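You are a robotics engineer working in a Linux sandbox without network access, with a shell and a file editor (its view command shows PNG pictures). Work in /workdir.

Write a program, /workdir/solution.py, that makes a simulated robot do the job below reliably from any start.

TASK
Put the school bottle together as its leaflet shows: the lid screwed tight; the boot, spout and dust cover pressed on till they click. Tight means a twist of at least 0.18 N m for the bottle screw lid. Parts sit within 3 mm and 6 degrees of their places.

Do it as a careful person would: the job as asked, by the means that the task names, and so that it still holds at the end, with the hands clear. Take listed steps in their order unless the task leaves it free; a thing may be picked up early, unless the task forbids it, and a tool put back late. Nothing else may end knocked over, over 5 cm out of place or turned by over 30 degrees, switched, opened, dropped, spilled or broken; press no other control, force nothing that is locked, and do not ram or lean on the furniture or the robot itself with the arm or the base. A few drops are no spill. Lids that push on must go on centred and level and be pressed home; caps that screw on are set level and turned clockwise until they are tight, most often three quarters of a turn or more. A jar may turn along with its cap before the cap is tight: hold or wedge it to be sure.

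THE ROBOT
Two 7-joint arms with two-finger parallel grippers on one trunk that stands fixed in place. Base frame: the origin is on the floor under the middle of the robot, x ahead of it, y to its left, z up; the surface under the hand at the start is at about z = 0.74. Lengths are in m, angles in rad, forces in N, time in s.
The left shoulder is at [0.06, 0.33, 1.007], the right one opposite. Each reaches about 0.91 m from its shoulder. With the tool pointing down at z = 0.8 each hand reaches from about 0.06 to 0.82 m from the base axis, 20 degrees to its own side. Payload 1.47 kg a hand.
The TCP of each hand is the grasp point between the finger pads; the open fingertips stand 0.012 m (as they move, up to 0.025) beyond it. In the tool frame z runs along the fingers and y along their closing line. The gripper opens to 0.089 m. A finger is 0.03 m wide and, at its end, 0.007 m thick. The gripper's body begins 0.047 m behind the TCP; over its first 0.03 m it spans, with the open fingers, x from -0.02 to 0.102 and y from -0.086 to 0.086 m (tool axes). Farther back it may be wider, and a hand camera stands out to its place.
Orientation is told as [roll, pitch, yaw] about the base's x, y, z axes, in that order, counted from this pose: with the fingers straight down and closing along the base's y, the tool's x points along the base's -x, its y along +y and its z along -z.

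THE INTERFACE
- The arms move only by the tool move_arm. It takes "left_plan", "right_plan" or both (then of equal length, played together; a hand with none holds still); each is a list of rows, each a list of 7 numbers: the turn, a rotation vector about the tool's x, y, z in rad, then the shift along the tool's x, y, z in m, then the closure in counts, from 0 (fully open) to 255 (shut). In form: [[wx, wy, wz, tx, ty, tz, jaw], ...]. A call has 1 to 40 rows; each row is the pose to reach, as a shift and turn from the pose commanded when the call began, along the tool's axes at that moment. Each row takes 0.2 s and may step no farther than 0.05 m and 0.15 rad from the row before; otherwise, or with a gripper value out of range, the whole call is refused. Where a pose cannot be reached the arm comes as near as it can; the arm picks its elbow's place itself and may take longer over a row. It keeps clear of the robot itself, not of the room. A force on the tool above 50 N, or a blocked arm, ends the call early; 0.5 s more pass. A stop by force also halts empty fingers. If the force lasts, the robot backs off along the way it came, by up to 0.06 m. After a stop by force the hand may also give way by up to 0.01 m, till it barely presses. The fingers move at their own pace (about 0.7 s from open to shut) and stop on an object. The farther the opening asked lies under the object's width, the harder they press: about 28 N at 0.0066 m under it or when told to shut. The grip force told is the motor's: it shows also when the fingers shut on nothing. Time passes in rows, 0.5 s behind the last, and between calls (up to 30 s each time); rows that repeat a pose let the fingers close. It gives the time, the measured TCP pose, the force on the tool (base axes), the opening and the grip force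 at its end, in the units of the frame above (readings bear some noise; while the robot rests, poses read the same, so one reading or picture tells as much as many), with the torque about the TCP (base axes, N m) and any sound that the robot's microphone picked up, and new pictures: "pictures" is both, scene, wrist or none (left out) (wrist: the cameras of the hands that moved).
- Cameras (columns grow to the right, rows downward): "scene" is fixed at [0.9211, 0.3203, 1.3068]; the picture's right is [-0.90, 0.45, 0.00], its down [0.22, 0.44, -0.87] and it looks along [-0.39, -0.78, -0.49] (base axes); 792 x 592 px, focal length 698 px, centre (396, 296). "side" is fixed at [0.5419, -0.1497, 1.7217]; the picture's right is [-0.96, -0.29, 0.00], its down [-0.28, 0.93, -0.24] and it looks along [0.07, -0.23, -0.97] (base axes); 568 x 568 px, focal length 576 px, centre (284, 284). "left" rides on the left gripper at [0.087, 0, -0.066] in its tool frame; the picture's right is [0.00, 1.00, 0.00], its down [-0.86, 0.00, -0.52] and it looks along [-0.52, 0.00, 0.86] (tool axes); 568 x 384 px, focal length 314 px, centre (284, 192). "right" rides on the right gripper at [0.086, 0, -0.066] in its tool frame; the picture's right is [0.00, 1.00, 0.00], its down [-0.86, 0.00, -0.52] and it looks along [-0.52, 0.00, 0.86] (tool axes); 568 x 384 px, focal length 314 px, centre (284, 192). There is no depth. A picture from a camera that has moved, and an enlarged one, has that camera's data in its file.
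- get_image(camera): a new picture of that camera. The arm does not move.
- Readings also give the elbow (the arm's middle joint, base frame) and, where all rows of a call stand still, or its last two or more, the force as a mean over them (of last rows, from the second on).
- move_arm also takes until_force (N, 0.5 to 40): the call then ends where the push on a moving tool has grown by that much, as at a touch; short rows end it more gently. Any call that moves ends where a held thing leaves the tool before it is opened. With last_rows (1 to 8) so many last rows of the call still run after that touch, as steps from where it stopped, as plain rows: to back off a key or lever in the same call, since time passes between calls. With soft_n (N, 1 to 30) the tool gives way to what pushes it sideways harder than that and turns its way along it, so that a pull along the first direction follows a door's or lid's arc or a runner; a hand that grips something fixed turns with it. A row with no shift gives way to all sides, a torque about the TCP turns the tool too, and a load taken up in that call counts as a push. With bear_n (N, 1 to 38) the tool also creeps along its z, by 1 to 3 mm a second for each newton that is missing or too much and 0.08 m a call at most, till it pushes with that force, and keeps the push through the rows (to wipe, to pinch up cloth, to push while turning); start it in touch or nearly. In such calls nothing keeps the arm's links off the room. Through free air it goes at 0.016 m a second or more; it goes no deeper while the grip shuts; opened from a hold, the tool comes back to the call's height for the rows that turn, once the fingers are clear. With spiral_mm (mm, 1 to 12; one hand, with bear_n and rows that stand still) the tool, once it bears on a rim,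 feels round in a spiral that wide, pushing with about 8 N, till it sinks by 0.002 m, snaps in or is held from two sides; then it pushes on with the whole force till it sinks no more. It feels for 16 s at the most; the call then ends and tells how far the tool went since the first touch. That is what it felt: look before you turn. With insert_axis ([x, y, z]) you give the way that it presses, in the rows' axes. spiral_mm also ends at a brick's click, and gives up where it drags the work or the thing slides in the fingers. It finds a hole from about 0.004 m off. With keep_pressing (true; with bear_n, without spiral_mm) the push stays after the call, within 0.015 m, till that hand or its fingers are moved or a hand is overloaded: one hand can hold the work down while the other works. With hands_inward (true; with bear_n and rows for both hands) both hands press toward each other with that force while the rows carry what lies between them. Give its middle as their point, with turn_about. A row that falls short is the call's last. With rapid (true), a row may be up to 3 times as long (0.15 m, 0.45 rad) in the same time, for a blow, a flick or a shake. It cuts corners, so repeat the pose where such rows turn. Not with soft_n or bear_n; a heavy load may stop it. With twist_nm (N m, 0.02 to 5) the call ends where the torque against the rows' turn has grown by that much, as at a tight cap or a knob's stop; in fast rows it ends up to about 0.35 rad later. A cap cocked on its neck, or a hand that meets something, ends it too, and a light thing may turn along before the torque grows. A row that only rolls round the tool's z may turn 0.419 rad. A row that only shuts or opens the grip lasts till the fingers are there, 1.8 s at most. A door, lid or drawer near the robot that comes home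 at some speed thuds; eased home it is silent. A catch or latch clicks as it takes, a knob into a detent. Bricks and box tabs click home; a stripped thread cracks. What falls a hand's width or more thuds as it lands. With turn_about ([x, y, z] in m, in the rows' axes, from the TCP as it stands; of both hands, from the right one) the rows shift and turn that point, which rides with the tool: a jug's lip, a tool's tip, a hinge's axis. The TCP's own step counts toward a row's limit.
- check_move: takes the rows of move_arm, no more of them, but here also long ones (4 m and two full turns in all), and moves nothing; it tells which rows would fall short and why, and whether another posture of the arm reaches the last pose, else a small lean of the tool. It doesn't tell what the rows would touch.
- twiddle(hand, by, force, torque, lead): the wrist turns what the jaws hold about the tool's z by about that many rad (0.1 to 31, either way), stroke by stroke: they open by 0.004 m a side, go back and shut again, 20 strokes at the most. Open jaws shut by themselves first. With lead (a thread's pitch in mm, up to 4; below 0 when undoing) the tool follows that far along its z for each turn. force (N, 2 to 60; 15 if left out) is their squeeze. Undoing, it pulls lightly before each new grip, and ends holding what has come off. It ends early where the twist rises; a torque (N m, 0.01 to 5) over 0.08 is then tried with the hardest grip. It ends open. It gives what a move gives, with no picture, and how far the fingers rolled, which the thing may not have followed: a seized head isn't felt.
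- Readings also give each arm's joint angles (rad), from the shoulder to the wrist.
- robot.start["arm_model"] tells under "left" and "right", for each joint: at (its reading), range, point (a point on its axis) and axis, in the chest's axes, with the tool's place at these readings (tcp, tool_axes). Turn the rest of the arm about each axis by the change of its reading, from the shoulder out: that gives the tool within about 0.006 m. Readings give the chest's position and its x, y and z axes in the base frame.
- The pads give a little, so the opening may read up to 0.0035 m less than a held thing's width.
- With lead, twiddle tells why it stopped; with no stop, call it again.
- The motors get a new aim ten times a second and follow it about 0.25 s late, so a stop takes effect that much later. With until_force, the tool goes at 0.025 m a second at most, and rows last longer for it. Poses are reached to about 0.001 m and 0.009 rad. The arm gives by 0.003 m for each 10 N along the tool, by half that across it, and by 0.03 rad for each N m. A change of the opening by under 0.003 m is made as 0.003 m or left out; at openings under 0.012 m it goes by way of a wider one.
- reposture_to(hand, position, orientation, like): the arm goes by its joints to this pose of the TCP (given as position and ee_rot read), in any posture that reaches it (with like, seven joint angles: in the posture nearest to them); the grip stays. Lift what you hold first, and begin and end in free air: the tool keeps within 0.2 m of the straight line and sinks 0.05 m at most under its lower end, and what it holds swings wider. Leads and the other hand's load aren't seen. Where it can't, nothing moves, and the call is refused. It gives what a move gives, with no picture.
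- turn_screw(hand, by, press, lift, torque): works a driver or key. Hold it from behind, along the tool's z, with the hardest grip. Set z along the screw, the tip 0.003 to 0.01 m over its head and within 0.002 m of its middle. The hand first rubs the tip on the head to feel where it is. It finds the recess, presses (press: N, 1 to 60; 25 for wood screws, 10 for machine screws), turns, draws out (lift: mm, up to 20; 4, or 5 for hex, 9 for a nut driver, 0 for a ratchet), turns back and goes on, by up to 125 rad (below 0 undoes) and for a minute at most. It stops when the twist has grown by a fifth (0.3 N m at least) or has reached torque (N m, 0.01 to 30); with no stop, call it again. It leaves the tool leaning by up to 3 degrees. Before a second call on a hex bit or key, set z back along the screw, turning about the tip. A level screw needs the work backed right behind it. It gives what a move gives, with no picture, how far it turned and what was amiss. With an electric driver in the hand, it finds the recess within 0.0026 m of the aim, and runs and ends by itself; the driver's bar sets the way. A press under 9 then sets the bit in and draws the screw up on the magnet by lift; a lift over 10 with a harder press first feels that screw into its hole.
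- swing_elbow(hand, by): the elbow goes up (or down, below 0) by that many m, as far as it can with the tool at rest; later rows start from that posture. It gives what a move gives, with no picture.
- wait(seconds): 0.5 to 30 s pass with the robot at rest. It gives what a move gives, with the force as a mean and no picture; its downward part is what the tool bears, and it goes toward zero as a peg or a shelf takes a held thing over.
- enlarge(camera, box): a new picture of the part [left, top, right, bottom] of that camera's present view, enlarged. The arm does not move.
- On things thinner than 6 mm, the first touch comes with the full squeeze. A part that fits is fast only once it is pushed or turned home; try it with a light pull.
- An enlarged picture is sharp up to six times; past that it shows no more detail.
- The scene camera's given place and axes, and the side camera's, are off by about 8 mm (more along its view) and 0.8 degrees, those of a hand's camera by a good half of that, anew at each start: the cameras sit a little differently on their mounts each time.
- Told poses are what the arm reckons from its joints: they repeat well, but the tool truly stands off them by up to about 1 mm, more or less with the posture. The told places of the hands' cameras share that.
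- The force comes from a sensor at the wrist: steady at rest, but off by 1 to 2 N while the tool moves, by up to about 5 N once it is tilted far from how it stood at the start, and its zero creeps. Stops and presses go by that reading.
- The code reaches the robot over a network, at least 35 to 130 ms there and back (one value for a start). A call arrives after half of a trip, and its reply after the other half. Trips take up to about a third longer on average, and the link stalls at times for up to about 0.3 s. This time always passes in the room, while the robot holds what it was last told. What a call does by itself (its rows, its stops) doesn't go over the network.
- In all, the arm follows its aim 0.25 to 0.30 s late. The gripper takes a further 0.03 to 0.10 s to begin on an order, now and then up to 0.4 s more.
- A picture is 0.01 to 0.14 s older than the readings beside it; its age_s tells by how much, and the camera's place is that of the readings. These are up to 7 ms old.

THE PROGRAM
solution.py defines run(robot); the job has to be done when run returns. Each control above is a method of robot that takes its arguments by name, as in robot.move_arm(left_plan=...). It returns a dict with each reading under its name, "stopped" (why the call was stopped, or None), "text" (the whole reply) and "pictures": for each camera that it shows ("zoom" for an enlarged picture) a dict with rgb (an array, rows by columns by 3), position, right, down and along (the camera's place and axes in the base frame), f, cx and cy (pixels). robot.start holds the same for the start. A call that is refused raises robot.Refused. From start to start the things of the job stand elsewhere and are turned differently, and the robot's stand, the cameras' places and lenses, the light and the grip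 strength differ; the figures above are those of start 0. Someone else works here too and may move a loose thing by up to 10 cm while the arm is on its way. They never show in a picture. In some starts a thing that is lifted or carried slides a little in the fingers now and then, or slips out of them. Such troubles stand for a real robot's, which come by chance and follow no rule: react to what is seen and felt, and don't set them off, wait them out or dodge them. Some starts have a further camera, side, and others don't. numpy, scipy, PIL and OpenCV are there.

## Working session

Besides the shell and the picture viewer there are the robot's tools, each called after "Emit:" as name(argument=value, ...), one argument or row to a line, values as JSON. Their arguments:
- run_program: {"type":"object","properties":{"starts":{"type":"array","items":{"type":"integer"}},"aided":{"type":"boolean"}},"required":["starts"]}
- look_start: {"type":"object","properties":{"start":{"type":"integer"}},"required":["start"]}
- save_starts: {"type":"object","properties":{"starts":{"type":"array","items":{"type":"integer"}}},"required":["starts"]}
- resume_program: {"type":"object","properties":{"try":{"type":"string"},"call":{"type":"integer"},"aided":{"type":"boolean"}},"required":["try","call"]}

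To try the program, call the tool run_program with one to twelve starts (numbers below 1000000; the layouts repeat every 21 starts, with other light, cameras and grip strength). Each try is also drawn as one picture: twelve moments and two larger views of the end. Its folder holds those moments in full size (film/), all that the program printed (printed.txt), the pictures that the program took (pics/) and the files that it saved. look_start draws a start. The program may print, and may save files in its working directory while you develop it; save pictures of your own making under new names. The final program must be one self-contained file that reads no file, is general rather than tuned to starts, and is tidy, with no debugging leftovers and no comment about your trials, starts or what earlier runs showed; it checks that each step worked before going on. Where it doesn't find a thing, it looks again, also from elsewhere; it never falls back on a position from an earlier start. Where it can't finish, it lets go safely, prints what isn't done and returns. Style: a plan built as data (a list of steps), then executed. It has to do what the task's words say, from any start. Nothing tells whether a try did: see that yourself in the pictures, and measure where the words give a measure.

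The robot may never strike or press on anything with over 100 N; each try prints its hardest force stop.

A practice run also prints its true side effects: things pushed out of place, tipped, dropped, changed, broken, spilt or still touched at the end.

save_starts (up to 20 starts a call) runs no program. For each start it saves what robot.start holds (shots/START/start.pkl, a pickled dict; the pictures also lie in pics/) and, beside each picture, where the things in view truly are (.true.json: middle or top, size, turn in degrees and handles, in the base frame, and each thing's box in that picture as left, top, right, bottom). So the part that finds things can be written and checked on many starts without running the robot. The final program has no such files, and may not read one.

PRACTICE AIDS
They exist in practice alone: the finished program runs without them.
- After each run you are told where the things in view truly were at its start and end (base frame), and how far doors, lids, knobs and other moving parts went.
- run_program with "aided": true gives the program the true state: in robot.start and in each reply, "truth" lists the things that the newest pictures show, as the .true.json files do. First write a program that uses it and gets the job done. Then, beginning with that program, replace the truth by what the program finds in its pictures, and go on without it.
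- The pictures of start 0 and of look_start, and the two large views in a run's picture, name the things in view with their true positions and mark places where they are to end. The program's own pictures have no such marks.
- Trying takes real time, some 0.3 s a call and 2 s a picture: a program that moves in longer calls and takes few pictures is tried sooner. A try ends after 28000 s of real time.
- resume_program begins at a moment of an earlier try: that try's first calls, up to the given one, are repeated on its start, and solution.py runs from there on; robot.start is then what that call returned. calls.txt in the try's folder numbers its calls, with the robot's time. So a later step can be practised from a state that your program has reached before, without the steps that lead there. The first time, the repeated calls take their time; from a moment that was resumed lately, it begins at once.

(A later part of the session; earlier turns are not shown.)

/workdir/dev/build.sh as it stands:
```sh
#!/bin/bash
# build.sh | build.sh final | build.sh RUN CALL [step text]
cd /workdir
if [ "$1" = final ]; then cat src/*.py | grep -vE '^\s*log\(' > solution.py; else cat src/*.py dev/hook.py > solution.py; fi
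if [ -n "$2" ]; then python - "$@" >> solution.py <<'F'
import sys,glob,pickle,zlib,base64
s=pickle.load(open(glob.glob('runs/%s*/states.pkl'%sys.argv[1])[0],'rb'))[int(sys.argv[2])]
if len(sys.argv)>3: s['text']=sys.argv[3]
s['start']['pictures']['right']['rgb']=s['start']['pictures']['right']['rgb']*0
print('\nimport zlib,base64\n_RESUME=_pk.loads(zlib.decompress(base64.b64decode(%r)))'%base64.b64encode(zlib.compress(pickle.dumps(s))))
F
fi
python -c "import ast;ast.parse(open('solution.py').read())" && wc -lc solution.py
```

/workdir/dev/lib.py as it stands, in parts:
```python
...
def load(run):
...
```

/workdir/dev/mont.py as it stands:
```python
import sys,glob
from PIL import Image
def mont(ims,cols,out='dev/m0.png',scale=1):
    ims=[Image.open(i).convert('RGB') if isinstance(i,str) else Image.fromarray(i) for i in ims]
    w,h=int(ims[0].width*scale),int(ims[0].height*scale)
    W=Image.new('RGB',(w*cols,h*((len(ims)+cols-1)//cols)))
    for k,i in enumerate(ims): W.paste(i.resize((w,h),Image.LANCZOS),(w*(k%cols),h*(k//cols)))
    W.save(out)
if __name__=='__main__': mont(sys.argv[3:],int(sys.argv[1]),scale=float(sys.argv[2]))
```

Emit:
run_program(
  starts=[50013,50014,50015,50016,50017,50018,50019,50020,50021,50022,50023,50030],
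)

```text
start 50013: the program ran to its end; ended at 881 s after 522 calls; force stops 0; side effects: none; picture: runs/078_start50013/film.png
truly, at the start (base frame, m): bottle boot middle [0.679, -0.376, 0.755], turned -123.0 degrees; grip band middle [0.538, -0.553, 0.751], turned -37.0 degrees; carry loop middle [0.457, -0.41, 0.744], turned -130.0 degrees; fruit basket insert middle [0.773, -0.446, 0.771], turned -54.0 degrees; school bottle middle [0.819, -0.223, 0.813], turned -110.0 degrees; bottle screw lid middle [0.642, -0.464, 0.755], turned -153.0 degrees; drinking spout middle [0.557, -0.22, 0.752], turned -148.0 degrees; dust cover middle [0.507, -0.347, 0.757], turned -163.0 degrees; green felt marker middle [0.302, -0.588, 0.748], turned -41.0 degrees; pink felt marker middle [0.338, -0.624, 0.748], turned -48.0 degrees; red felt marker middle [0.383, -0.668, 0.748], turned -43.0 degrees; blue felt marker middle [0.419, -0.705, 0.748], turned -49.0 degrees; yellow marker cap middle [0.238, -0.691, 0.759], turned -45.0 degrees; purple marker cap middle [0.194, -0.648, 0.759], turned -45.0 degrees
truly, at the end (base frame, m): bottle boot middle [0.64, -0.181, 0.755], turned -174.0 degrees; grip band middle [0.641, -0.182, 0.825], turned 2.0 degrees; carry loop middle [0.633, -0.19, 0.873], turned -129.0 degrees; fruit basket insert middle [0.641, -0.182, 0.862], turned 12.0 degrees; school bottle middle [0.64, -0.181, 0.818], turned -30.0 degrees; bottle screw lid middle [0.64, -0.181, 0.895], turned -61.0 degrees; drinking spout middle [0.64, -0.181, 0.914], turned -150.0 degrees; dust cover middle [0.64, -0.181, 0.914], turned -158.0 degrees; green felt marker middle [0.302, -0.588, 0.748], turned -41.0 degrees; pink felt marker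 middle [0.338, -0.624, 0.748], turned -48.0 degrees; red felt marker middle [0.383, -0.668, 0.748], turned -43.0 degrees; backpack middle [0.632, 0.379, 0.796], turned 135.0 degrees
done

start 50014: the program ran to its end; ended at 1013 s after 548 calls; force stops 0; side effects: none; picture: runs/078_start50014/film.png
truly, at the start (base frame, m): bottle boot middle [0.627, -0.39, 0.755], turned -149.0 degrees; grip band middle [0.525, -0.532, 0.751], turned -40.0 degrees; carry loop middle [0.496, -0.372, 0.744], turned -129.0 degrees; fruit basket insert middle [0.679, -0.339, 0.771], turned -39.0 degrees; school bottle middle [0.817, -0.241, 0.813], turned -101.0 degrees; bottle screw lid middle [0.56, -0.444, 0.755], turned -155.0 degrees; drinking spout middle [0.741, -0.313, 0.752], turned -139.0 degrees; dust cover middle [0.589, -0.252, 0.757], turned -148.0 degrees; green felt marker middle [0.302, -0.588, 0.748], turned -41.0 degrees; pink felt marker middle [0.338, -0.624, 0.748], turned -48.0 degrees; red felt marker middle [0.383, -0.668, 0.748], turned -43.0 degrees; blue felt marker middle [0.419, -0.705, 0.748], turned -49.0 degrees; yellow marker cap middle [0.238, -0.691, 0.759], turned -45.0 degrees; purple marker cap middle [0.194, -0.648, 0.759], turned -45.0 degrees
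truly, at the end (base frame, m): bottle boot middle [0.392, -0.421, 0.755], turned -146.0 degrees; grip band middle [0.393, -0.421, 0.825], turned -7.0 degrees; carry loop middle [0.384, -0.429, 0.873], turned -136.0 degrees; fruit basket insert middle [0.392, -0.422, 0.862], turned -42.0 degrees; school bottle middle [0.392, -0.421, 0.818], turned -7.0 degrees; bottle screw lid middle [0.392, -0.421, 0.895], turned 89.0 degrees; drinking spout middle [0.392, -0.421, 0.914], turned -98.0 degrees; dust cover middle [0.392, -0.421, 0.914], turned -143.0 degrees; green felt marker middle [0.302, -0.588, 0.748], turned -41.0 degrees; packed supply bin middle [0.673, 0.43, 0.906], turned -51.0 degrees; pink felt marker middle [0.338, -0.624, 0.748], turned -48.0 degrees; red felt marker middle [0.383, -0.668, 0.748], turned -43.0 degrees; backpack middle [0.632, 0.379, 0.796], turned 135.0 degrees
hang the fruit basket in the mouth: the lid is not where it was
press the dust cover home: the dust cover is not in its place
done

start 50015: the program ran to its end; ended at 720 s after 446 calls; force stops 0; side effects: none; picture: runs/078_start50015/film.png
truly, at the start (base frame, m): bottle boot middle [0.677, -0.373, 0.755], turned -162.0 degrees; grip band middle [0.555, -0.524, 0.751], turned -65.0 degrees; carry loop middle [0.442, -0.43, 0.744], turned -93.0 degrees; fruit basket insert middle [0.807, -0.309, 0.771], turned -69.0 degrees; school bottle middle [0.754, -0.197, 0.813], turned -143.0 degrees; bottle screw lid middle [0.579, -0.435, 0.755], turned -140.0 degrees; drinking spout middle [0.616, -0.311, 0.752], turned -128.0 degrees; dust cover middle [0.523, -0.309, 0.757], turned -155.0 degrees; green felt marker middle [0.302, -0.588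, 0.748], turned -41.0 degrees; pink felt marker middle [0.338, -0.624, 0.748], turned -48.0 degrees; red felt marker middle [0.383, -0.668, 0.748], turned -43.0 degrees; blue felt marker middle [0.419, -0.705, 0.748], turned -49.0 degrees; purple marker cap middle [0.194, -0.648, 0.759], turned -45.0 degrees; yellow marker cap middle [0.238, -0.691, 0.759], turned -45.0 degrees; red marker cap middle [0.154, -0.687, 0.759], turned -45.0 degrees; pink marker cap middle [0.198, -0.731, 0.759], turned -45.0 degrees
truly, at the end (base frame, m): bottle boot middle [0.639, -0.178, 0.755], turned 133.0 degrees; grip band middle [0.639, -0.177, 0.825], turned -24.0 degrees; carry loop middle [0.632, -0.186, 0.873], turned -130.0 degrees; fruit basket insert middle [0.64, -0.178, 0.862], turned 11.0 degrees; school bottle middle [0.639, -0.178, 0.817], turned -71.0 degrees; bottle screw lid middle [0.639, -0.178, 0.895], turned -55.0 degrees; drinking spout middle [0.639, -0.178, 0.914], turned -92.0 degrees; dust cover middle [0.639, -0.178, 0.914], turned -143.0 degrees; green felt marker middle [0.302, -0.588, 0.748], turned -41.0 degrees; packed supply bin middle [0.673, 0.43, 0.906], turned -51.0 degrees; pink felt marker middle [0.338, -0.624, 0.748], turned -48.0 degrees; red felt marker middle [0.383, -0.668, 0.748], turned -43.0 degrees; backpack middle [0.632, 0.379, 0.796], turned 135.0 degrees
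done

start 50016: the program ran to its end; ended at 828 s after 310 calls; force stops 0; side effects: kid bottle on the floor; picture: runs/078_start50016/film.png
truly, at the start (base frame, m): bottle boot middle [0.666, -0.389, 0.755], turned -139.0 degrees; grip band middle [0.663, -0.521, 0.751], turned -57.0 degrees; carry loop middle [0.437, -0.446, 0.744], turned -137.0 degrees; fruit basket insert middle [0.779, -0.366, 0.771], turned -6.0 degrees; school bottle middle [0.889, -0.255, 0.813], turned -131.0 degrees; bottle screw lid middle [0.557, -0.488, 0.755], turned -127.0 degrees; drinking spout middle [0.542, -0.272, 0.752], turned -168.0 degrees; dust cover middle [0.686, -0.285, 0.757], turned -115.0 degrees; green felt marker middle [0.302, -0.588, 0.748], turned -41.0 degrees; pink felt marker middle [0.338, -0.624, 0.748], turned -48.0 degrees; red felt marker middle [0.383, -0.668, 0.748], turned -43.0 degrees; blue felt marker middle [0.419, -0.705, 0.748], turned -49.0 degrees; purple marker cap middle [0.194, -0.648, 0.759], turned -45.0 degrees; yellow marker cap middle [0.238, -0.691, 0.759], turned -45.0 degrees
truly, at the end (base frame, m): bottle boot middle [0.784, -0.267, 0.771], turned 132.0 degrees; grip band middle [0.663, -0.521, 0.751], turned -57.0 degrees; carry loop middle [0.437, -0.446, 0.744], turned -137.0 degrees; fruit basket insert middle [0.779, -0.366, 0.771], turned -6.0 degrees; school bottle middle [1.252, 0.164, 0.027], turned 101.0 degrees; bottle screw lid middle [0.557, -0.488, 0.755], turned -127.0 degrees; drinking spout middle [0.542, -0.272, 0.752], turned -168.0 degrees; dust cover middle [0.686, -0.285, 0.757], turned -115.0 degrees; green felt marker middle [0.302, -0.588, 0.748], turned -41.0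 degrees; packed supply bin middle [0.673, 0.43, 0.906], turned -51.0 degrees; pink felt marker middle [0.338, -0.624, 0.748], turned -48.0 degrees; red felt marker middle [0.383, -0.668, 0.748], turned -43.0 degrees; backpack middle [0.632, 0.379, 0.796], turned 135.0 degrees
set the bottle in the boot: the bottle has come off
set the bottle in the boot: the boot has not been found
set the bottle in the boot: the boot has not been found
set the bottle in the boot: the boot has not been found
set the bottle in the boot: the boot has not been found
set the bottle in the boot: the boot has not been found
set the bottle in the boot: the boot has not been found
set the bottle in the boot: the boot has not been found
not done: set the bottle in the boot; press the bottle into the boot; slide the grip band down the bottle; lay the carry loop round the neck; hang the fruit basket in the mouth; set the lid on the neck; hold the bottle and screw the lid tight; let go of the bottle; set the spout on the lid; press the spout home; set the dust cover over the spout; press the dust cover home; take the hands clear

start 50017: the program ran to its end; ended at 1330 s after 752 calls; force stops 0; side effects: none; picture: runs/078_start50017/film.png
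truly, at the start (base frame, m): bottle boot middle [0.672, -0.385, 0.755], turned -124.0 degrees; grip band middle [0.612, -0.476, 0.751], turned -52.0 degrees; carry loop middle [0.491, -0.362, 0.744], turned -139.0 degrees; fruit basket insert middle [0.698, -0.291, 0.771], turned -82.0 degrees; school bottle middle [0.866, -0.23, 0.813], turned -135.0 degrees; bottle screw lid middle [0.503, -0.496, 0.755], turned -139.0 degrees; drinking spout middle [0.612, -0.224, 0.752], turned -127.0 degrees; dust cover middle [0.585, -0.325, 0.757], turned -164.0 degrees; green felt marker middle [0.302, -0.588, 0.748], turned -41.0 degrees; pink felt marker middle [0.338, -0.624, 0.748], turned -48.0 degrees; red felt marker middle [0.383, -0.668, 0.748], turned -43.0 degrees; blue felt marker middle [0.419, -0.705, 0.748], turned -49.0 degrees; yellow marker cap middle [0.238, -0.691, 0.759], turned -45.0 degrees; purple marker cap middle [0.194, -0.648, 0.759], turned -45.0 degrees; school bottle leaflet middle [0.742, -0.659, 0.873], turned -130.0 degrees
truly, at the end (base frame, m): bottle boot middle [0.392, -0.422, 0.755], turned -65.0 degrees; grip band middle [0.392, -0.422, 0.825], turned -103.0 degrees; carry loop middle [0.381, -0.428, 0.873], turned -154.0 degrees; fruit basket insert middle [0.393, -0.423, 0.862], turned 1.0 degrees; school bottle middle [0.392, -0.422, 0.818], turned 27.0 degrees; bottle screw lid middle [0.392, -0.422, 0.895], turned -118.0 degrees; drinking spout middle [0.392, -0.422, 0.914], turned -57.0 degrees; dust cover middle [0.392, -0.422, 0.914], turned -179.0 degrees; green felt marker middle [0.302, -0.588, 0.748], turned -41.0 degrees; pink felt marker middle [0.338, -0.624, 0.748], turned -48.0 degrees; red felt marker middle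 [0.383, -0.668, 0.748], turned -43.0 degrees; backpack middle [0.632, 0.379, 0.796], turned 135.0 degrees
set the bottle in the boot: the bottle has slipped out of the fingers
set the bottle in the boot: the boot is not where it was
set the bottle in the boot: the bottle is not where it was
slide the grip band down the bottle: the grip band has slipped out of the fingers
done

start 50018: the program ran to its end; ended at 814 s after 498 calls; force stops 0; side effects: none; picture: runs/078_start50018/film.png
truly, at the start (base frame, m): bottle boot middle [0.698, -0.412, 0.755], turned -135.0 degrees; grip band middle [0.583, -0.552, 0.751], turned -54.0 degrees; carry loop middle [0.475, -0.366, 0.744], turned -89.0 degrees; fruit basket insert middle [0.798, -0.33, 0.771], turned -29.0 degrees; school bottle middle [0.749, -0.154, 0.813], turned -124.0 degrees; bottle screw lid middle [0.551, -0.466, 0.755], turned -171.0 degrees; drinking spout middle [0.595, -0.234, 0.752], turned -104.0 degrees; dust cover middle [0.678, -0.314, 0.757], turned -122.0 degrees; green felt marker middle [0.302, -0.588, 0.748], turned -41.0 degrees; pink felt marker middle [0.338, -0.624, 0.748], turned -48.0 degrees; red felt marker middle [0.383, -0.668, 0.748], turned -43.0 degrees; blue felt marker middle [0.419, -0.705, 0.748], turned -49.0 degrees; yellow marker cap middle [0.238, -0.691, 0.759], turned -45.0 degrees; purple marker cap middle [0.194, -0.648, 0.759], turned -45.0 degrees; pink marker cap middle [0.198, -0.731, 0.759], turned -45.0 degrees; red marker cap middle [0.154, -0.687, 0.759], turned -45.0 degrees
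truly, at the end (base frame, m): bottle boot middle [0.383, -0.421, 0.755], turned 173.0 degrees; grip band middle [0.383, -0.421, 0.825], turned -50.0 degrees; carry loop middle [0.371, -0.427, 0.873], turned -150.0 degrees; fruit basket insert middle [0.383, -0.422, 0.862], turned 42.0 degrees; school bottle middle [0.383, -0.421, 0.818], turned -153.0 degrees; bottle screw lid middle [0.383, -0.421, 0.895], turned 77.0 degrees; drinking spout middle [0.383, -0.421, 0.914], turned -84.0 degrees; dust cover middle [0.383, -0.421, 0.914], turned -139.0 degrees; green felt marker middle [0.302, -0.588, 0.748], turned -41.0 degrees; packed supply bin middle [0.673, 0.43, 0.906], turned -51.0 degrees; pink felt marker middle [0.338, -0.624, 0.748], turned -48.0 degrees; red felt marker middle [0.383, -0.668, 0.748], turned -43.0 degrees; backpack middle [0.632, 0.379, 0.796], turned 135.0 degrees
set the lid on the neck: the lid is not where it was
done

start 50019: the program ran to its end; ended at 697 s after 442 calls; force stops 0; side effects: none; picture: runs/078_start50019/film.png
truly, at the start (base frame, m): bottle boot middle [0.633, -0.437, 0.755], turned -145.0 degrees; grip band middle [0.609, -0.542, 0.751], turned -58.0 degrees; carry loop middle [0.52, -0.362, 0.744], turned -128.0 degrees; fruit basket insert middle [0.772, -0.411, 0.771], turned -12.0 degrees; school bottle middle [0.776, -0.164, 0.813], turned -157.0 degrees; bottle screw lid middle [0.532, -0.459, 0.755], turned -171.0 degrees; drinking spout middle [0.58, -0.287, 0.752], turned -161.0 degrees; dust cover middle [0.683, -0.295, 0.757], turned -148.0 degrees; green felt marker middle [0.302, -0.588, 0.748], turned -41.0 degrees; pink felt marker middle [0.338, -0.624, 0.748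], turned -48.0 degrees; purple marker cap middle [0.194, -0.648, 0.759], turned -45.0 degrees; yellow marker cap middle [0.238, -0.691, 0.759], turned -45.0 degrees; red felt marker middle [0.383, -0.668, 0.748], turned -43.0 degrees; red marker cap middle [0.154, -0.687, 0.759], turned -45.0 degrees; pink marker cap middle [0.198, -0.731, 0.759], turned -45.0 degrees
truly, at the end (base frame, m): bottle boot middle [0.405, -0.409, 0.755], turned -150.0 degrees; grip band middle [0.405, -0.409, 0.825], turned -50.0 degrees; carry loop middle [0.395, -0.413, 0.873], turned -159.0 degrees; fruit basket insert middle [0.406, -0.408, 0.862], turned 41.0 degrees; school bottle middle [0.405, -0.409, 0.817], turned -110.0 degrees; bottle screw lid middle [0.405, -0.409, 0.895], turned -150.0 degrees; drinking spout middle [0.405, -0.409, 0.914], turned -104.0 degrees; dust cover middle [0.405, -0.409, 0.914], turned -160.0 degrees; green felt marker middle [0.302, -0.588, 0.748], turned -41.0 degrees; packed supply bin middle [0.673, 0.43, 0.906], turned -51.0 degrees; pink felt marker middle [0.338, -0.624, 0.748], turned -48.0 degrees; red felt marker middle [0.383, -0.668, 0.748], turned -43.0 degrees; backpack middle [0.632, 0.379, 0.796], turned 135.0 degrees
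done

start 50020: the program ran to its end; ended at 705 s after 457 calls; force stops 0; side effects: none; picture: runs/078_start50020/film.png
truly, at the start (base frame, m): bottle boot middle [0.654, -0.43, 0.755], turned -163.0 degrees; grip band middle [0.579, -0.575, 0.751], turned -56.0 degrees; carry loop middle [0.439, -0.394, 0.744], turned -119.0 degrees; fruit basket insert middle [0.694, -0.321, 0.771], turned -39.0 degrees; school bottle middle [0.801, -0.331, 0.813], turned -113.0 degrees; bottle screw lid middle [0.563, -0.463, 0.755], turned -146.0 degrees; drinking spout middle [0.627, -0.216, 0.752], turned -132.0 degrees; dust cover middle [0.508, -0.321, 0.757], turned -131.0 degrees; green felt marker middle [0.302, -0.588, 0.748], turned -41.0 degrees; pink felt marker middle [0.338, -0.624, 0.748], turned -48.0 degrees; purple marker cap middle [0.194, -0.648, 0.759], turned -45.0 degrees; red felt marker middle [0.382, -0.669, 0.748], turned -43.0 degrees; yellow marker cap middle [0.238, -0.692, 0.759], turned -45.0 degrees; red marker cap middle [0.154, -0.687, 0.759], turned -45.0 degrees; blue felt marker middle [0.419, -0.705, 0.748], turned -49.0 degrees; pink marker cap middle [0.198, -0.731, 0.759], turned -45.0 degrees
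truly, at the end (base frame, m): bottle boot middle [0.361, -0.432, 0.755], turned -136.0 degrees; grip band middle [0.362, -0.433, 0.825], turned -60.0 degrees; carry loop middle [0.35, -0.435, 0.873], turned -166.0 degrees; fruit basket insert middle [0.362, -0.432, 0.862], turned -68.0 degrees; school bottle middle [0.361, -0.432, 0.818], turned 123.0 degrees; bottle screw lid middle [0.361, -0.432, 0.895], turned 124.0 degrees; drinking spout middle [0.361, -0.432, 0.914], turned -103.0 degrees; dust cover middle [0.361, -0.432, 0.914], turned -143.0 degrees; pencil pouch middle [0.683, 0.434, 0.937], turned -51.0 degrees; green felt marker middle [0.302, -0.588, 0.748], turned -41.0 degrees; packed supply bin middle [0.673, 0.43, 0.906], turned -51.0 degrees; pink felt marker middle [0.338, -0.624, 0.748], turned -48.0 degrees; red felt marker middle [0.382, -0.669, 0.748], turned -43.0 degrees; backpack middle [0.632, 0.379, 0.796], turned 135.0 degrees
done

start 50021: the program ran to its end; ended at 721 s after 465 calls; force stops 0; side effects: none; picture: runs/078_start50021/film.png
truly, at the start (base frame, m): bottle boot middle [0.702, -0.401, 0.755], turned -102.0 degrees; grip band middle [0.664, -0.496, 0.751], turned -52.0 degrees; carry loop middle [0.468, -0.411, 0.744], turned -120.0 degrees; fruit basket insert middle [0.777, -0.297, 0.771], turned -79.0 degrees; school bottle middle [0.808, -0.195, 0.813], turned -106.0 degrees; bottle screw lid middle [0.543, -0.464, 0.755], turned -154.0 degrees; drinking spout middle [0.507, -0.292, 0.752], turned -157.0 degrees; dust cover middle [0.596, -0.261, 0.757], turned -169.0 degrees; green felt marker middle [0.302, -0.588, 0.748], turned -41.0 degrees; pink felt marker middle [0.338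, -0.624, 0.748], turned -48.0 degrees; red felt marker middle [0.383, -0.668, 0.748], turned -43.0 degrees; yellow marker cap middle [0.238, -0.691, 0.759], turned -45.0 degrees; purple marker cap middle [0.194, -0.648, 0.759], turned -45.0 degrees; blue felt marker middle [0.419, -0.705, 0.748], turned -49.0 degrees; pink marker cap middle [0.198, -0.731, 0.759], turned -45.0 degrees; red marker cap middle [0.154, -0.687, 0.759], turned -45.0 degrees
truly, at the end (base frame, m): bottle boot middle [0.64, -0.182, 0.755], turned -59.0 degrees; grip band middle [0.64, -0.182, 0.825], turned -21.0 degrees; carry loop middle [0.632, -0.191, 0.873], turned -130.0 degrees; fruit basket insert middle [0.64, -0.183, 0.862], turned -27.0 degrees; school bottle middle [0.64, -0.182, 0.818], turned -19.0 degrees; bottle screw lid middle [0.64, -0.182, 0.895], turned -55.0 degrees; drinking spout middle [0.64, -0.182, 0.914], turned -143.0 degrees; dust cover middle [0.64, -0.182, 0.914], turned -165.0 degrees; green felt marker middle [0.302, -0.588, 0.748], turned -41.0 degrees; packed supply bin middle [0.673, 0.43, 0.906], turned -51.0 degrees; pink felt marker middle [0.338, -0.624, 0.748], turned -48.0 degrees; red felt marker middle [0.383, -0.668, 0.748], turned -43.0 degrees; backpack middle [0.632, 0.379, 0.796], turned 135.0 degrees
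done

start 50022: the program ran to its end; ended at 1048 s after 631 calls; force stops 0; side effects: none; picture: runs/078_start50022/film.png
truly, at the start (base frame, m): bottle boot middle [0.628, -0.437, 0.755], turned -120.0 degrees; grip band middle [0.656, -0.562, 0.751], turned -36.0 degrees; carry loop middle [0.463, -0.379, 0.744], turned -85.0 degrees; fruit basket insert middle [0.73, -0.412, 0.771], turned -61.0 degrees; school bottle middle [0.834, -0.22, 0.813], turned -171.0 degrees; bottle screw lid middle [0.541, -0.491, 0.755], turned -123.0 degrees; drinking spout middle [0.631, -0.238, 0.752], turned -135.0 degrees; dust cover middle [0.677, -0.322, 0.757], turned -164.0 degrees; green felt marker middle [0.302, -0.588, 0.748], turned -41.0 degrees; pink felt marker middle [0.338, -0.624, 0.748], turned -48.0 degrees; purple marker cap middle [0.194, -0.648, 0.759], turned -45.0 degrees; yellow marker cap middle [0.238, -0.692, 0.759], turned -45.0 degrees; red felt marker middle [0.382, -0.669, 0.748], turned -43.0 degrees; red marker cap middle [0.154, -0.687, 0.759], turned -45.0 degrees; blue felt marker middle [0.419, -0.705, 0.748], turned -49.0 degrees; pink marker cap middle [0.198, -0.731, 0.759], turned -45.0 degrees
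truly, at the end (base frame, m): bottle boot middle [0.545, -0.287, 0.755], turned -117.0 degrees; grip band middle [0.546, -0.286, 0.825], turned -18.0 degrees; carry loop middle [0.537, -0.296, 0.873], turned -134.0 degrees; fruit basket insert middle [0.546, -0.286, 0.862], turned -11.0 degrees; school bottle middle [0.545, -0.287, 0.818], turned -130.0 degrees; bottle screw lid middle [0.545, -0.287, 0.895], turned -17.0 degrees; drinking spout middle [0.545, -0.287, 0.914], turned -85.0 degrees; dust cover middle [0.545, -0.287, 0.914], turned 3.0 degrees; green felt marker middle [0.302, -0.588, 0.748], turned -41.0 degrees; packed supply bin middle [0.673, 0.43, 0.906], turned -51.0 degrees; pink felt marker middle [0.338, -0.624, 0.748], turned -48.0 degrees; red felt marker middle [0.382, -0.669, 0.748], turned -43.0 degrees; backpack middle [0.632, 0.379, 0.796], turned 135.0 degrees
set the dust cover over the spout: the dust cover is not where it was
set the dust cover over the spout: the dust cover has slipped out of the fingers
done

start 50023: the program ran to its end; ended at 1090 s after 626 calls; force stops 0; side effects: none; picture: runs/078_start50023/film.png
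truly, at the start (base frame, m): bottle boot middle [0.612, -0.397, 0.755], turned -155.0 degrees; grip band middle [0.633, -0.585, 0.751], turned -23.0 degrees; carry loop middle [0.499, -0.345, 0.744], turned -120.0 degrees; fruit basket insert middle [0.724, -0.258, 0.771], turned -24.0 degrees; school bottle middle [0.755, -0.161, 0.813], turned -118.0 degrees; bottle screw lid middle [0.501, -0.486, 0.755], turned -133.0 degrees; drinking spout middle [0.556, -0.273, 0.752], turned -118.0 degrees; dust cover middle [0.684, -0.346, 0.757], turned -113.0 degrees; green felt marker middle [0.302, -0.588, 0.748], turned -41.0 degrees; pink felt marker middle [0.338, -0.624, 0.748], turned -48.0 degrees; red felt marker middle [0.383, -0.668, 0.748], turned -43.0 degrees; blue felt marker middle [0.419, -0.705, 0.748], turned -49.0 degrees
truly, at the end (base frame, m): bottle boot middle [0.391, -0.416, 0.755], turned -97.0 degrees; grip band middle [0.391, -0.416, 0.825], turned 100.0 degrees; carry loop middle [0.381, -0.421, 0.873], turned -154.0 degrees; fruit basket insert middle [0.391, -0.415, 0.862], turned 4.0 degrees; school bottle middle [0.391, -0.416, 0.818], turned -146.0 degrees; bottle screw lid middle [0.391, -0.416, 0.895], turned -111.0 degrees; drinking spout middle [0.391, -0.416, 0.914], turned -122.0 degrees; dust cover middle [0.391, -0.416, 0.914], turned -122.0 degrees; marker box middle [0.643, 0.388, 0.923], turned -51.0 degrees; pencil pouch middle [0.683, 0.435, 0.937], turned -51.0 degrees; packed supply bin middle [0.673, 0.43, 0.906], turned -51.0 degrees; green felt marker middle [0.281, -0.608, 0.748], turned -46.0 degrees; pink felt marker middle [0.333, -0.628, 0.748], turned -48.0 degrees; red felt marker middle [0.383, -0.668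, 0.748], turned -43.0 degrees; backpack middle [0.632, 0.379, 0.796], turned 135.0 degrees
stand the boot on the clear spot: the boot has slipped out of the fingers
slide the grip band down the bottle: the grip band is not where it was
done

start 50030: the program ran to its end; ended at 676 s after 442 calls; force stops 0; side effects: none; picture: runs/078_start50030/film.png
truly, at the start (base frame, m): bottle boot middle [0.626, -0.382, 0.755], turned -126.0 degrees; grip band middle [0.625, -0.564, 0.751], turned -64.0 degrees; carry loop middle [0.43, -0.38, 0.744], turned -137.0 degrees; fruit basket insert middle [0.777, -0.405, 0.771], turned -72.0 degrees; school bottle middle [0.764, -0.208, 0.813], turned -154.0 degrees; bottle screw lid middle [0.667, -0.461, 0.755], turned -125.0 degrees; drinking spout middle [0.781, -0.289, 0.752], turned -113.0 degrees; dust cover middle [0.71, -0.325, 0.757], turned -122.0 degrees; green felt marker middle [0.302, -0.588, 0.748], turned -41.0 degrees; pink felt marker middle [0.338, -0.624, 0.748], turned -48.0 degrees; red felt marker middle [0.382, -0.669, 0.748], turned -43.0 degrees; blue felt marker middle [0.419, -0.705, 0.748], turned -49.0 degrees; yellow marker cap middle [0.238, -0.692, 0.759], turned -45.0 degrees; purple marker cap middle [0.194, -0.648, 0.759], turned -45.0 degrees; pink marker cap middle [0.198, -0.731, 0.759], turned -45.0 degrees; red marker cap middle [0.154, -0.687, 0.759], turned -45.0 degrees
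truly, at the end (base frame, m): bottle boot middle [0.573, -0.311, 0.755], turned -135.0 degrees; grip band middle [0.573, -0.312, 0.825], turned -41.0 degrees; carry loop middle [0.565, -0.319, 0.873], turned -131.0 degrees; fruit basket insert middle [0.574, -0.311, 0.862], turned -61.0 degrees; school bottle middle [0.573, -0.311, 0.818], turned -165.0 degrees; bottle screw lid middle [0.573, -0.311, 0.895], turned -116.0 degrees; drinking spout middle [0.573, -0.311, 0.914], turned -114.0 degrees; dust cover middle [0.573, -0.311, 0.914], turned -117.0 degrees; marker box middle [0.643, 0.388, 0.923], turned -51.0 degrees; two-dozen pencil box middle [0.656, 0.413, 0.949], turned -51.0 degrees; green felt marker middle [0.302, -0.588, 0.748], turned -41.0 degrees; packed supply bin middle [0.673, 0.43, 0.906], turned -51.0 degrees; pink felt marker middle [0.338, -0.624, 0.748], turned -48.0 degrees; red felt marker middle [0.382, -0.669, 0.748], turned -43.0 degrees; backpack middle [0.632, 0.379, 0.796], turned 135.0 degrees
done
```

```bash
cd /workdir; ls runs/078_start50016/pics/*.png | xargs -n1 basename | tr '\n' ' '; echo; sed -n 50,125p runs/078_start50016/calls.txt | tr '\n' ';'; ls runs/078_start50016/film; python - <<'F'
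import sys,glob,cv2,numpy as np,json
sys.path.insert(0,'dev')
from mont import mont
d='runs/078_start50016/pics/'
fs=[f for f in sorted(glob.glob(d+'*.png')) if not '/000' in f][13:29]
ims=[]
for f in fs:
    im=cv2.imread(f)[:,:,::-1].copy(); j=json.load(open(f[:-4]+'.json'))
    im=cv2.resize(im,(568,384))
    cv2.putText(im,f.split('/')[-1],(5,20),0,0.7,(255,255,0),2); ims.append(im)
    print(f[-14:],np.round(j['position'],3))
mont(ims,4,scale=0.75)
F
```

```text
000_left.png 000_right.png 000_scene.png 000_side.png 006_right.png 010_right.png 013_right.png 017_right.png 031_right.png 032_zoom.png 037_right.png 038_zoom.png 056_right.png 057_zoom.png 062_right.png 063_zoom.png 068_right.png 069_zoom.png 075_right.png 076_zoom.png 081_right.png 082_zoom.png 091_right.png 092_zoom.png 093_zoom.png 094_zoom.png 111_right.png 117_right.png 127_right.png 131_right.png 134_right.png 138_right.png 143_right.png 147_right.png 151_right.png 155_right.png 161_right.png 164_right.png 167_right.png 172_right.png 176_right.png 180_right.png 184_right.png 188_right.png 193_right.png 196_right.png 199_right.png 202_right.png 206_right.png 210_right.png 214_right.png 218_right.png 227_right.png 230_right.png 233_right.png 236_right.png 240_right.png 244_right.png 247_right.png 252_right.png 256_right.png 259_right.png 263_right.png 267_right.png 272_right.png 276_right.png 280_right.png 285_right.png 289_right.png 292_right.png 295_right.png 299_right.png 302_right.png 307_right.png 310_right.png 314_right.png 323_right.png 326_right.png 329_right.png 332_right.png 336_right.png 340_right.png 344_right.png 348_right.png 
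50 110.2 s get_image;51 110.4 s enlarge;52 114.3 s move_arm;53 115.3 s move_arm;54 116.4 s move_arm;55 116.5 s get_image;56 116.7 s enlarge;57 119.4 s move_arm;58 123.3 s move_arm;59 124.7 s move_arm;60 125.8 s move_arm;61 125.9 s get_image;62 126.3 s enlarge;63 127.3 s move_arm;64 130.2 s move_arm;65 131.2 s move_arm;66 131.3 s get_image;67 131.7 s enlarge;68 133.0 s move_arm;69 134.0 s move_arm;70 134.8 s move_arm;71 136.2 s move_arm;72 138.6 s move_arm;73 140.1 s move_arm;74 141.1 s move_arm;75 141.2 s get_image;76 141.6 s enlarge;77 142.2 s enlarge;78 142.5 s enlarge;79 149.9 s move_arm;80 151.0 s move_arm;81 152.1 s move_arm;82 153.1 s move_arm;83 155.2 s move_arm;84 156.6 s move_arm;85 158.1 s move_arm;86 159.6 s move_arm;87 161.0 s move_arm;88 162.4 s move_arm;89 163.9 s move_arm;90 165.6 s move_arm;91 166.6 s move_arm;92 166.7 s get_image;93 167.8 s move_arm;94 169.1 s move_arm;95 170.0 s move_arm;96 171.9 s move_arm;97 173.0 s move_arm;98 173.1 s get_image;99 174.3 s move_arm;100 176.1 s move_arm;101 176.9 s move_arm;102 181.6 s reposture_to;103 183.4 s move_arm;104 185.1 s move_arm;105 186.2 s move_arm;106 186.3 s get_image;107 189.1 s move_arm;108 190.0 s move_arm;109 191.0 s move_arm;110 191.1 s get_image;111 194.0 s move_arm;112 195.1 s move_arm;113 195.2 s get_image;114 198.3 s move_arm;115 199.4 s move_arm;116 199.5 s get_image;117 223.6 s move_arm;118 224.4 s move_arm;119 225.5 s move_arm;120 225.6 s get_image;121 229.5 s move_arm;122 230.9 s move_arm;123 232.0 s move_arm;124 232.1 s get_image;125 245.4 s move_arm;00_0s.png
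01_53s.png
02_82s.png
03_108s.png
04_139s.png
05_176s.png
06_224s.png
07_309s.png
08_422s.png
09_553s.png
10_686s.png
11_828s.png
s/069_zoom.png [ 0.581 -0.118  0.886]
/075_right.png [ 0.871 -0.259  1.042]
s/076_zoom.png [ 0.871 -0.259  1.042]
/081_right.png [ 0.902 -0.253  1.002]
s/082_zoom.png [ 0.902 -0.253  1.002]
/091_right.png [ 0.625 -0.224  1.044]
s/092_zoom.png [ 0.625 -0.224  1.044]
s/093_zoom.png [ 0.625 -0.224  1.044]
s/094_zoom.png [ 0.625 -0.224  1.044]
/111_right.png [ 0.65  -0.163  1.029]
/117_right.png [ 0.667 -0.097  1.018]
/127_right.png [ 0.445 -0.436  1.126]
/131_right.png [ 0.674 -0.529  1.126]
/134_right.png [ 0.769 -0.329  1.125]
/138_right.png [ 0.656 -0.129  1.127]
/143_right.png [0.656 0.007 1.126]
```

View /workdir/dev/m0.png

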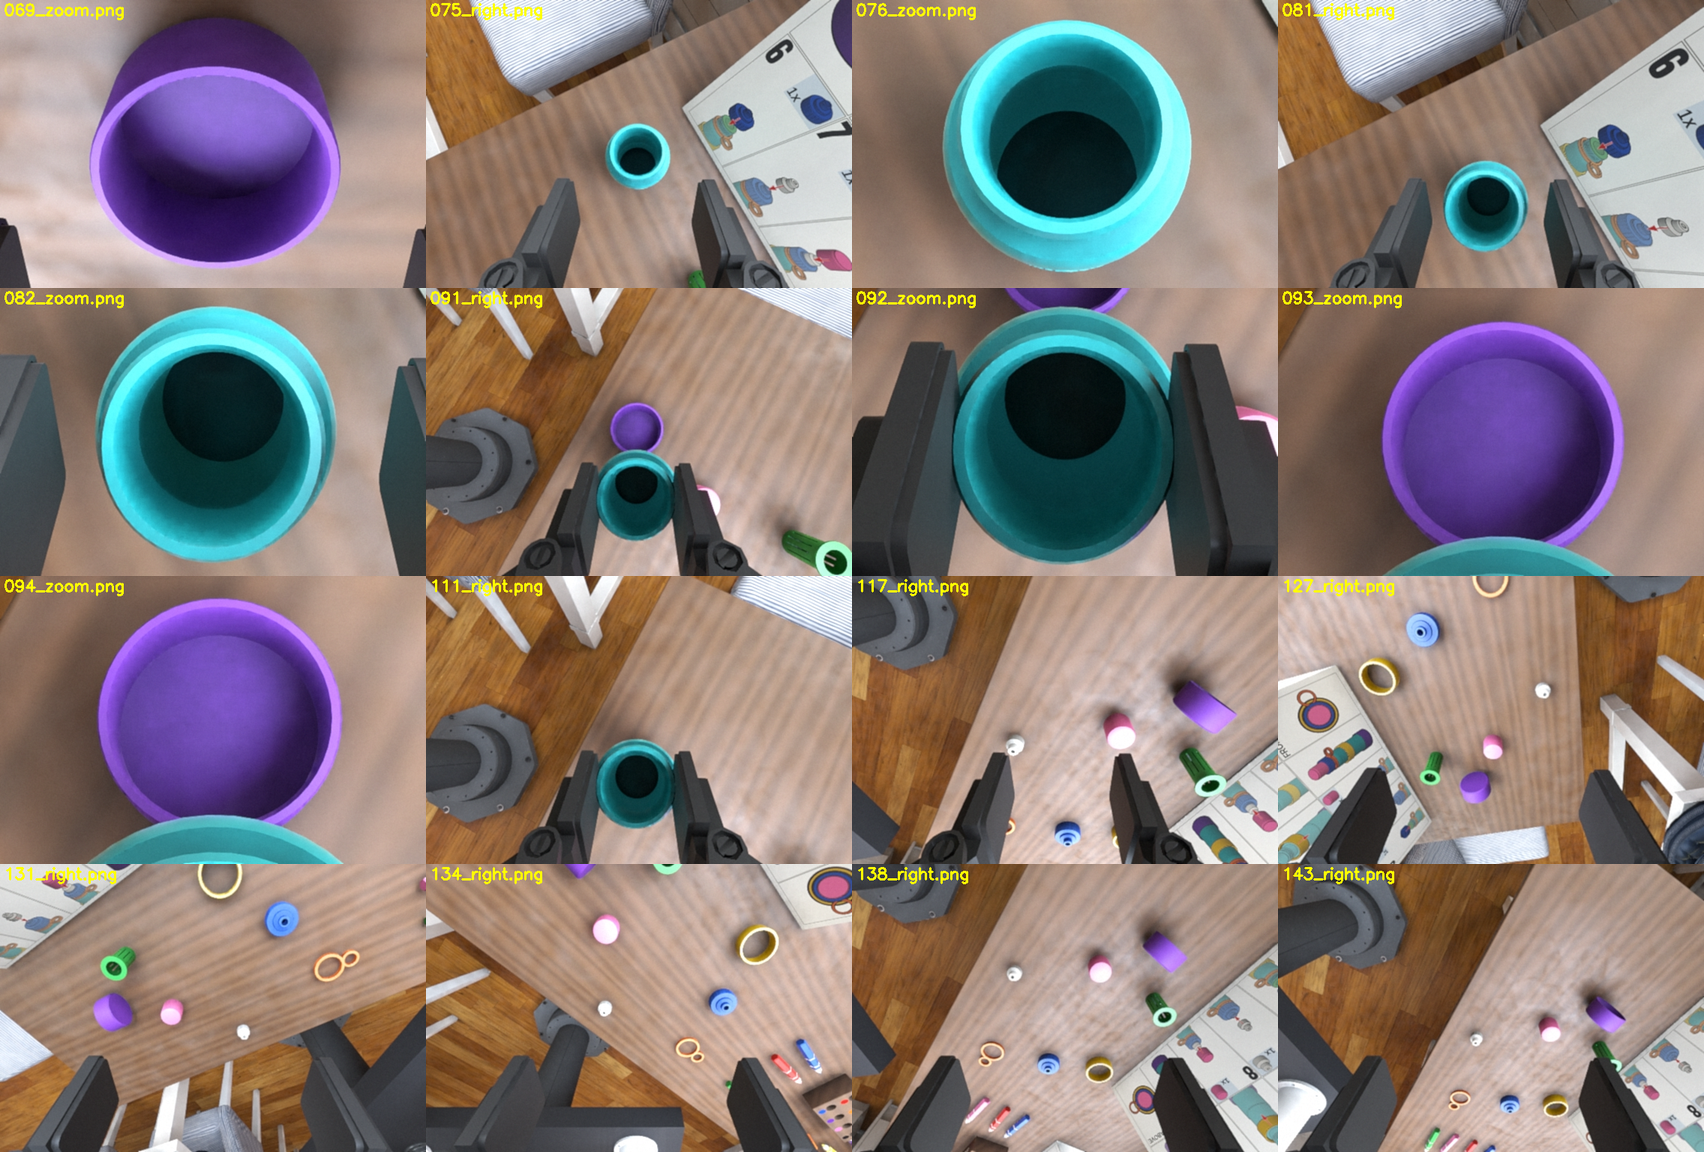

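View /workdir/runs/078_start50016/film.png

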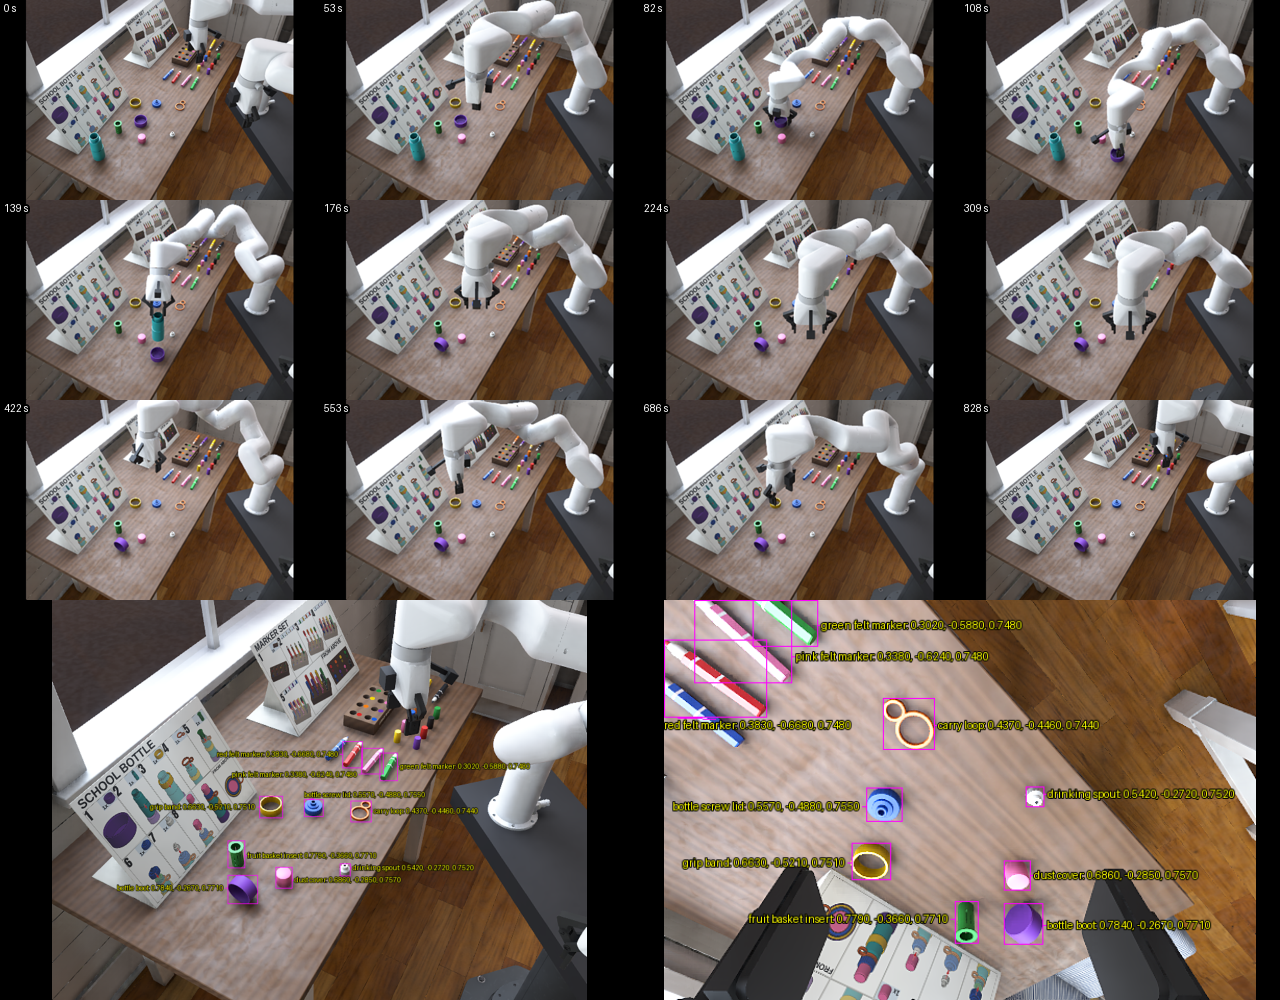

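```bash
cd /workdir; dev/build.sh; echo 'del PLAN[6:]; ATTEMPTS=1' >> solution.py
```

```text
 1830 93131 solution.py
```

Emit:
run_program(
  starts=[50016],
  aided=true,
)

```text
start 50016: the program ran to its end; ended at 189 s after 119 calls; force stops 0; side effects: none; picture: runs/079_start50016/film.png
truly, at the start (base frame, m): bottle boot middle [0.666, -0.389, 0.755], turned -139.0 degrees; grip band middle [0.663, -0.521, 0.751], turned -57.0 degrees; carry loop middle [0.437, -0.446, 0.744], turned -137.0 degrees; fruit basket insert middle [0.779, -0.366, 0.771], turned -6.0 degrees; school bottle middle [0.889, -0.255, 0.813], turned -131.0 degrees; bottle screw lid middle [0.557, -0.488, 0.755], turned -127.0 degrees; drinking spout middle [0.542, -0.272, 0.752], turned -168.0 degrees; dust cover middle [0.686, -0.285, 0.757], turned -115.0 degrees; green felt marker middle [0.302, -0.588, 0.748], turned -41.0 degrees; pink felt marker middle [0.338, -0.624, 0.748], turned -48.0 degrees; red felt marker middle [0.383, -0.668, 0.748], turned -43.0 degrees; blue felt marker middle [0.419, -0.705, 0.748], turned -49.0 degrees; purple marker cap middle [0.194, -0.648, 0.759], turned -45.0 degrees; yellow marker cap middle [0.238, -0.691, 0.759], turned -45.0 degrees
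truly, at the end (base frame, m): bottle boot middle [0.64, -0.178, 0.755], turned -153.0 degrees; grip band middle [0.663, -0.521, 0.751], turned -57.0 degrees; carry loop middle [0.437, -0.446, 0.744], turned -137.0 degrees; fruit basket insert middle [0.779, -0.366, 0.771], turned -6.0 degrees; school bottle middle [0.64, -0.178, 0.818], turned -76.0 degrees; bottle screw lid middle [0.557, -0.488, 0.755], turned -127.0 degrees; drinking spout middle [0.542, -0.272, 0.752], turned -168.0 degrees; dust cover middle [0.686, -0.285, 0.757], turned -115.0 degrees; packed supply bin middle [0.673, 0.43, 0.906], turned -51.0 degrees; school bottle leaflet middle [0.901, -0.506, 0.873], turned -134.0 degrees; backpack middle [0.632, 0.379, 0.796], turned 135.0 degrees
done
```

```bash
cd /workdir; cut -c1-200 runs/079_start50016/log.txt; cat runs/078_start50016/pics/091_right.json; echo; cat runs/078_start50016/pics/111_right.json
```

```text
  0/0   == find the parts and a clear spot [-0.98 -0.52 0.52 2.15 0.25 1.46 2.60]
 15/4   mount [0.8 -0.1 1.4 0.4 0.7 -9.5] 8
 15/4   search boot [666.8 -387.4 740.0] 0.74 T[666 -389 740] tilt 0
 15/4   search bottle [889.8 -254.0 740.0] 0.81 T[889 -255 740] tilt 0
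 15/4   search grip band [663.5 -520.2 740.0] 0.77 T[663 -521 740] tilt 0
 15/4   search carry loop [445.2 -437.3 740.0] 0.66 T[446 -438 740] tilt 0
 15/4   search fruit basket [779.9 -365.1 740.0] 0.78 T[779 -366 740] tilt 0
 15/4   search lid [556.6 -488.2 740.0] 0.81 T[557 -488 740] tilt 0
 15/4   search dust cover [686.4 -283.6 740.0] 0.76 T[686 -285 740] tilt 0
 15/4   search spout [541.1 -271.0 740.0] 0.71 T[542 -272 740] tilt 0
 15/4   == feel the height of the table [-0.52 0.73 1.26 1.17 -0.70 1.67 -0.83]
 15/4   spot [0.64 -0.18 0.74] 0.11
 20/4   table -0.0003
 21/4   == stand the boot on the clear spot [-0.25 0.69 0.62 1.63 -0.46 0.98 2.29]
 21/4   spot [0.64 -0.18 0.74] 0.11
 21/4   grasp boot -2.00 [0.00 0.00 0.00] 0.0000
 26/6   locate boot [666.8 -388.8 739.7] 1.00 0.93 T[666 -389 740] tilt 0
 31/8   locate boot [667.2 -388.8 739.7] 1.00 0.69 T[666 -389 740] tilt 0
 35/8   closed boot 0.0484 12.10 [-0.20 0.00 2.80] [-0.47 0.79 0.47 1.59 -0.43 0.87 2.25]
 40/8   stand [0.37 0.32 0.01] 0.0484 [-0.13 0.75 0.46 1.65 -0.42 0.85 2.87]
 42/8   == check the camera against the boot [-0.14 0.68 0.48 1.64 -0.38 0.92 2.84]
 57/14  mount [1.2 0.1 2.6 0.4 0.7 -9.5] [0.91 0.97 0.97]
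 57/14  locate boot [641.5 -179.6 739.7] 0 0 T[641 -180 740] tilt 0
 57/14  == set the bottle in the boot [-0.57 1.05 1.20 1.57 -1.02 1.26 -1.54]
 57/14  grasp bottle 0.20 [0.00 0.70 0.00] 0.72
 63/16  locate bottle [889.4 -254.7 739.7] 0.97 0.91 T[889 -255 740] tilt 0
 68/18  locate bottle [889.6 -254.6 739.7] 0.96 0.81 T[889 -255 740] tilt 0
 72/18  closed bottle 0.0376 28.10 [-1.10 0.30 -1.10] [-0.38 1.14 0.82 1.06 -0.89 0.53 0.14]
 79/20    either [-0.59 -0.96 -0.00] [-0.12 0.00 -0.10] 0.79 [2.2 -0.4 5.7] [-0.35 2.72 -0.28] 0.73
 79/20  load bottle 0.79 0.95 T[622 -237 781] tilt 0
 80/21  locate boot [641.4 -177.1 739.7] 0.91 0.46 T[641 -180 740] tilt 0
 85/21  lowered bottle [-0.57 0.34 1.39] [-1.10 -0.40 0.00] 0.0376
 88/22  there boot None
 95/24    either [-0.07 -0.01 0.00] [0.00 -0.00 0.00] 0.94 [0.18 0.51 -0.04] [0.23 -0.12 0.00] 0.95
 95/24  inspect bottle [639.8 -177.6 739.7] 0.94 off [-0.07 -0.03 0.00] 0.0025 0.94 0.96 T[640 -178 745] tilt 0
 95/24  == press the bottle into the boot [-0.53 0.82 1.18 1.47 -0.76 1.35 -0.60]
 99/26  locate assembled bottle [639.9 -177.4 739.7] 0.89 0.93 T[640 -178 745] tilt 0
107/26    press [0.4 0.2 4.4] [-1.5 -0.6 3.2] 0.0376
108/26    press [0.3 0.1 4.4] [-1.7 -0.4 7.4] 0.0376
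109/26    press [0.3 0.6 4.3] [-1.5 -0.9 10.5] 0.0376
110/26    press [0.3 1.2 3.9] [-2.0 -0.8 14.6] 0.0376
111/26    press [0.7 0.8 3.9] [-1.4 0.1 17.0] 0.0376
112/26     ! heard: snap [-0.55 0.85 1.16 1.53 -0.80 1.29 -0.57]
112/26    press [-0.1 0.1 3.1] [-4.3 -0.9 20.2] 0.0376
119/28    either [-0.04 -0.14 0.00] [0.00 -0.00 0.00] 0.94 [0.14 0.27 -0.08] [0.20 -0.10 0.00] 0.94
119/28  inspect bottle [640.3 -177.3 739.7] 0.93 off [-0.01 -0.14 0.00] 0.0053 0.94 0.95 T[640 -178 744] tilt 0
cpu 34
{"position": [0.6251, -0.2239, 1.0438], "right": [0.9485, -0.3166, 0.0109], "down": [-0.3112, -0.9377, -0.1544], "along": [0.0592, 0.143, -0.9879], "f": 313.9, "cx": 284.0, "cy": 192.0, "age_s": 0.021}
{"position": [0.6495, -0.1629, 1.0291], "right": [0.9462, -0.3237, 0.0014], "down": [-0.3211, -0.939, -0.1236], "along": [0.0413, 0.1164, -0.9923], "f": 313.9, "cx": 284.0, "cy": 192.0, "age_s": 0.05}
```

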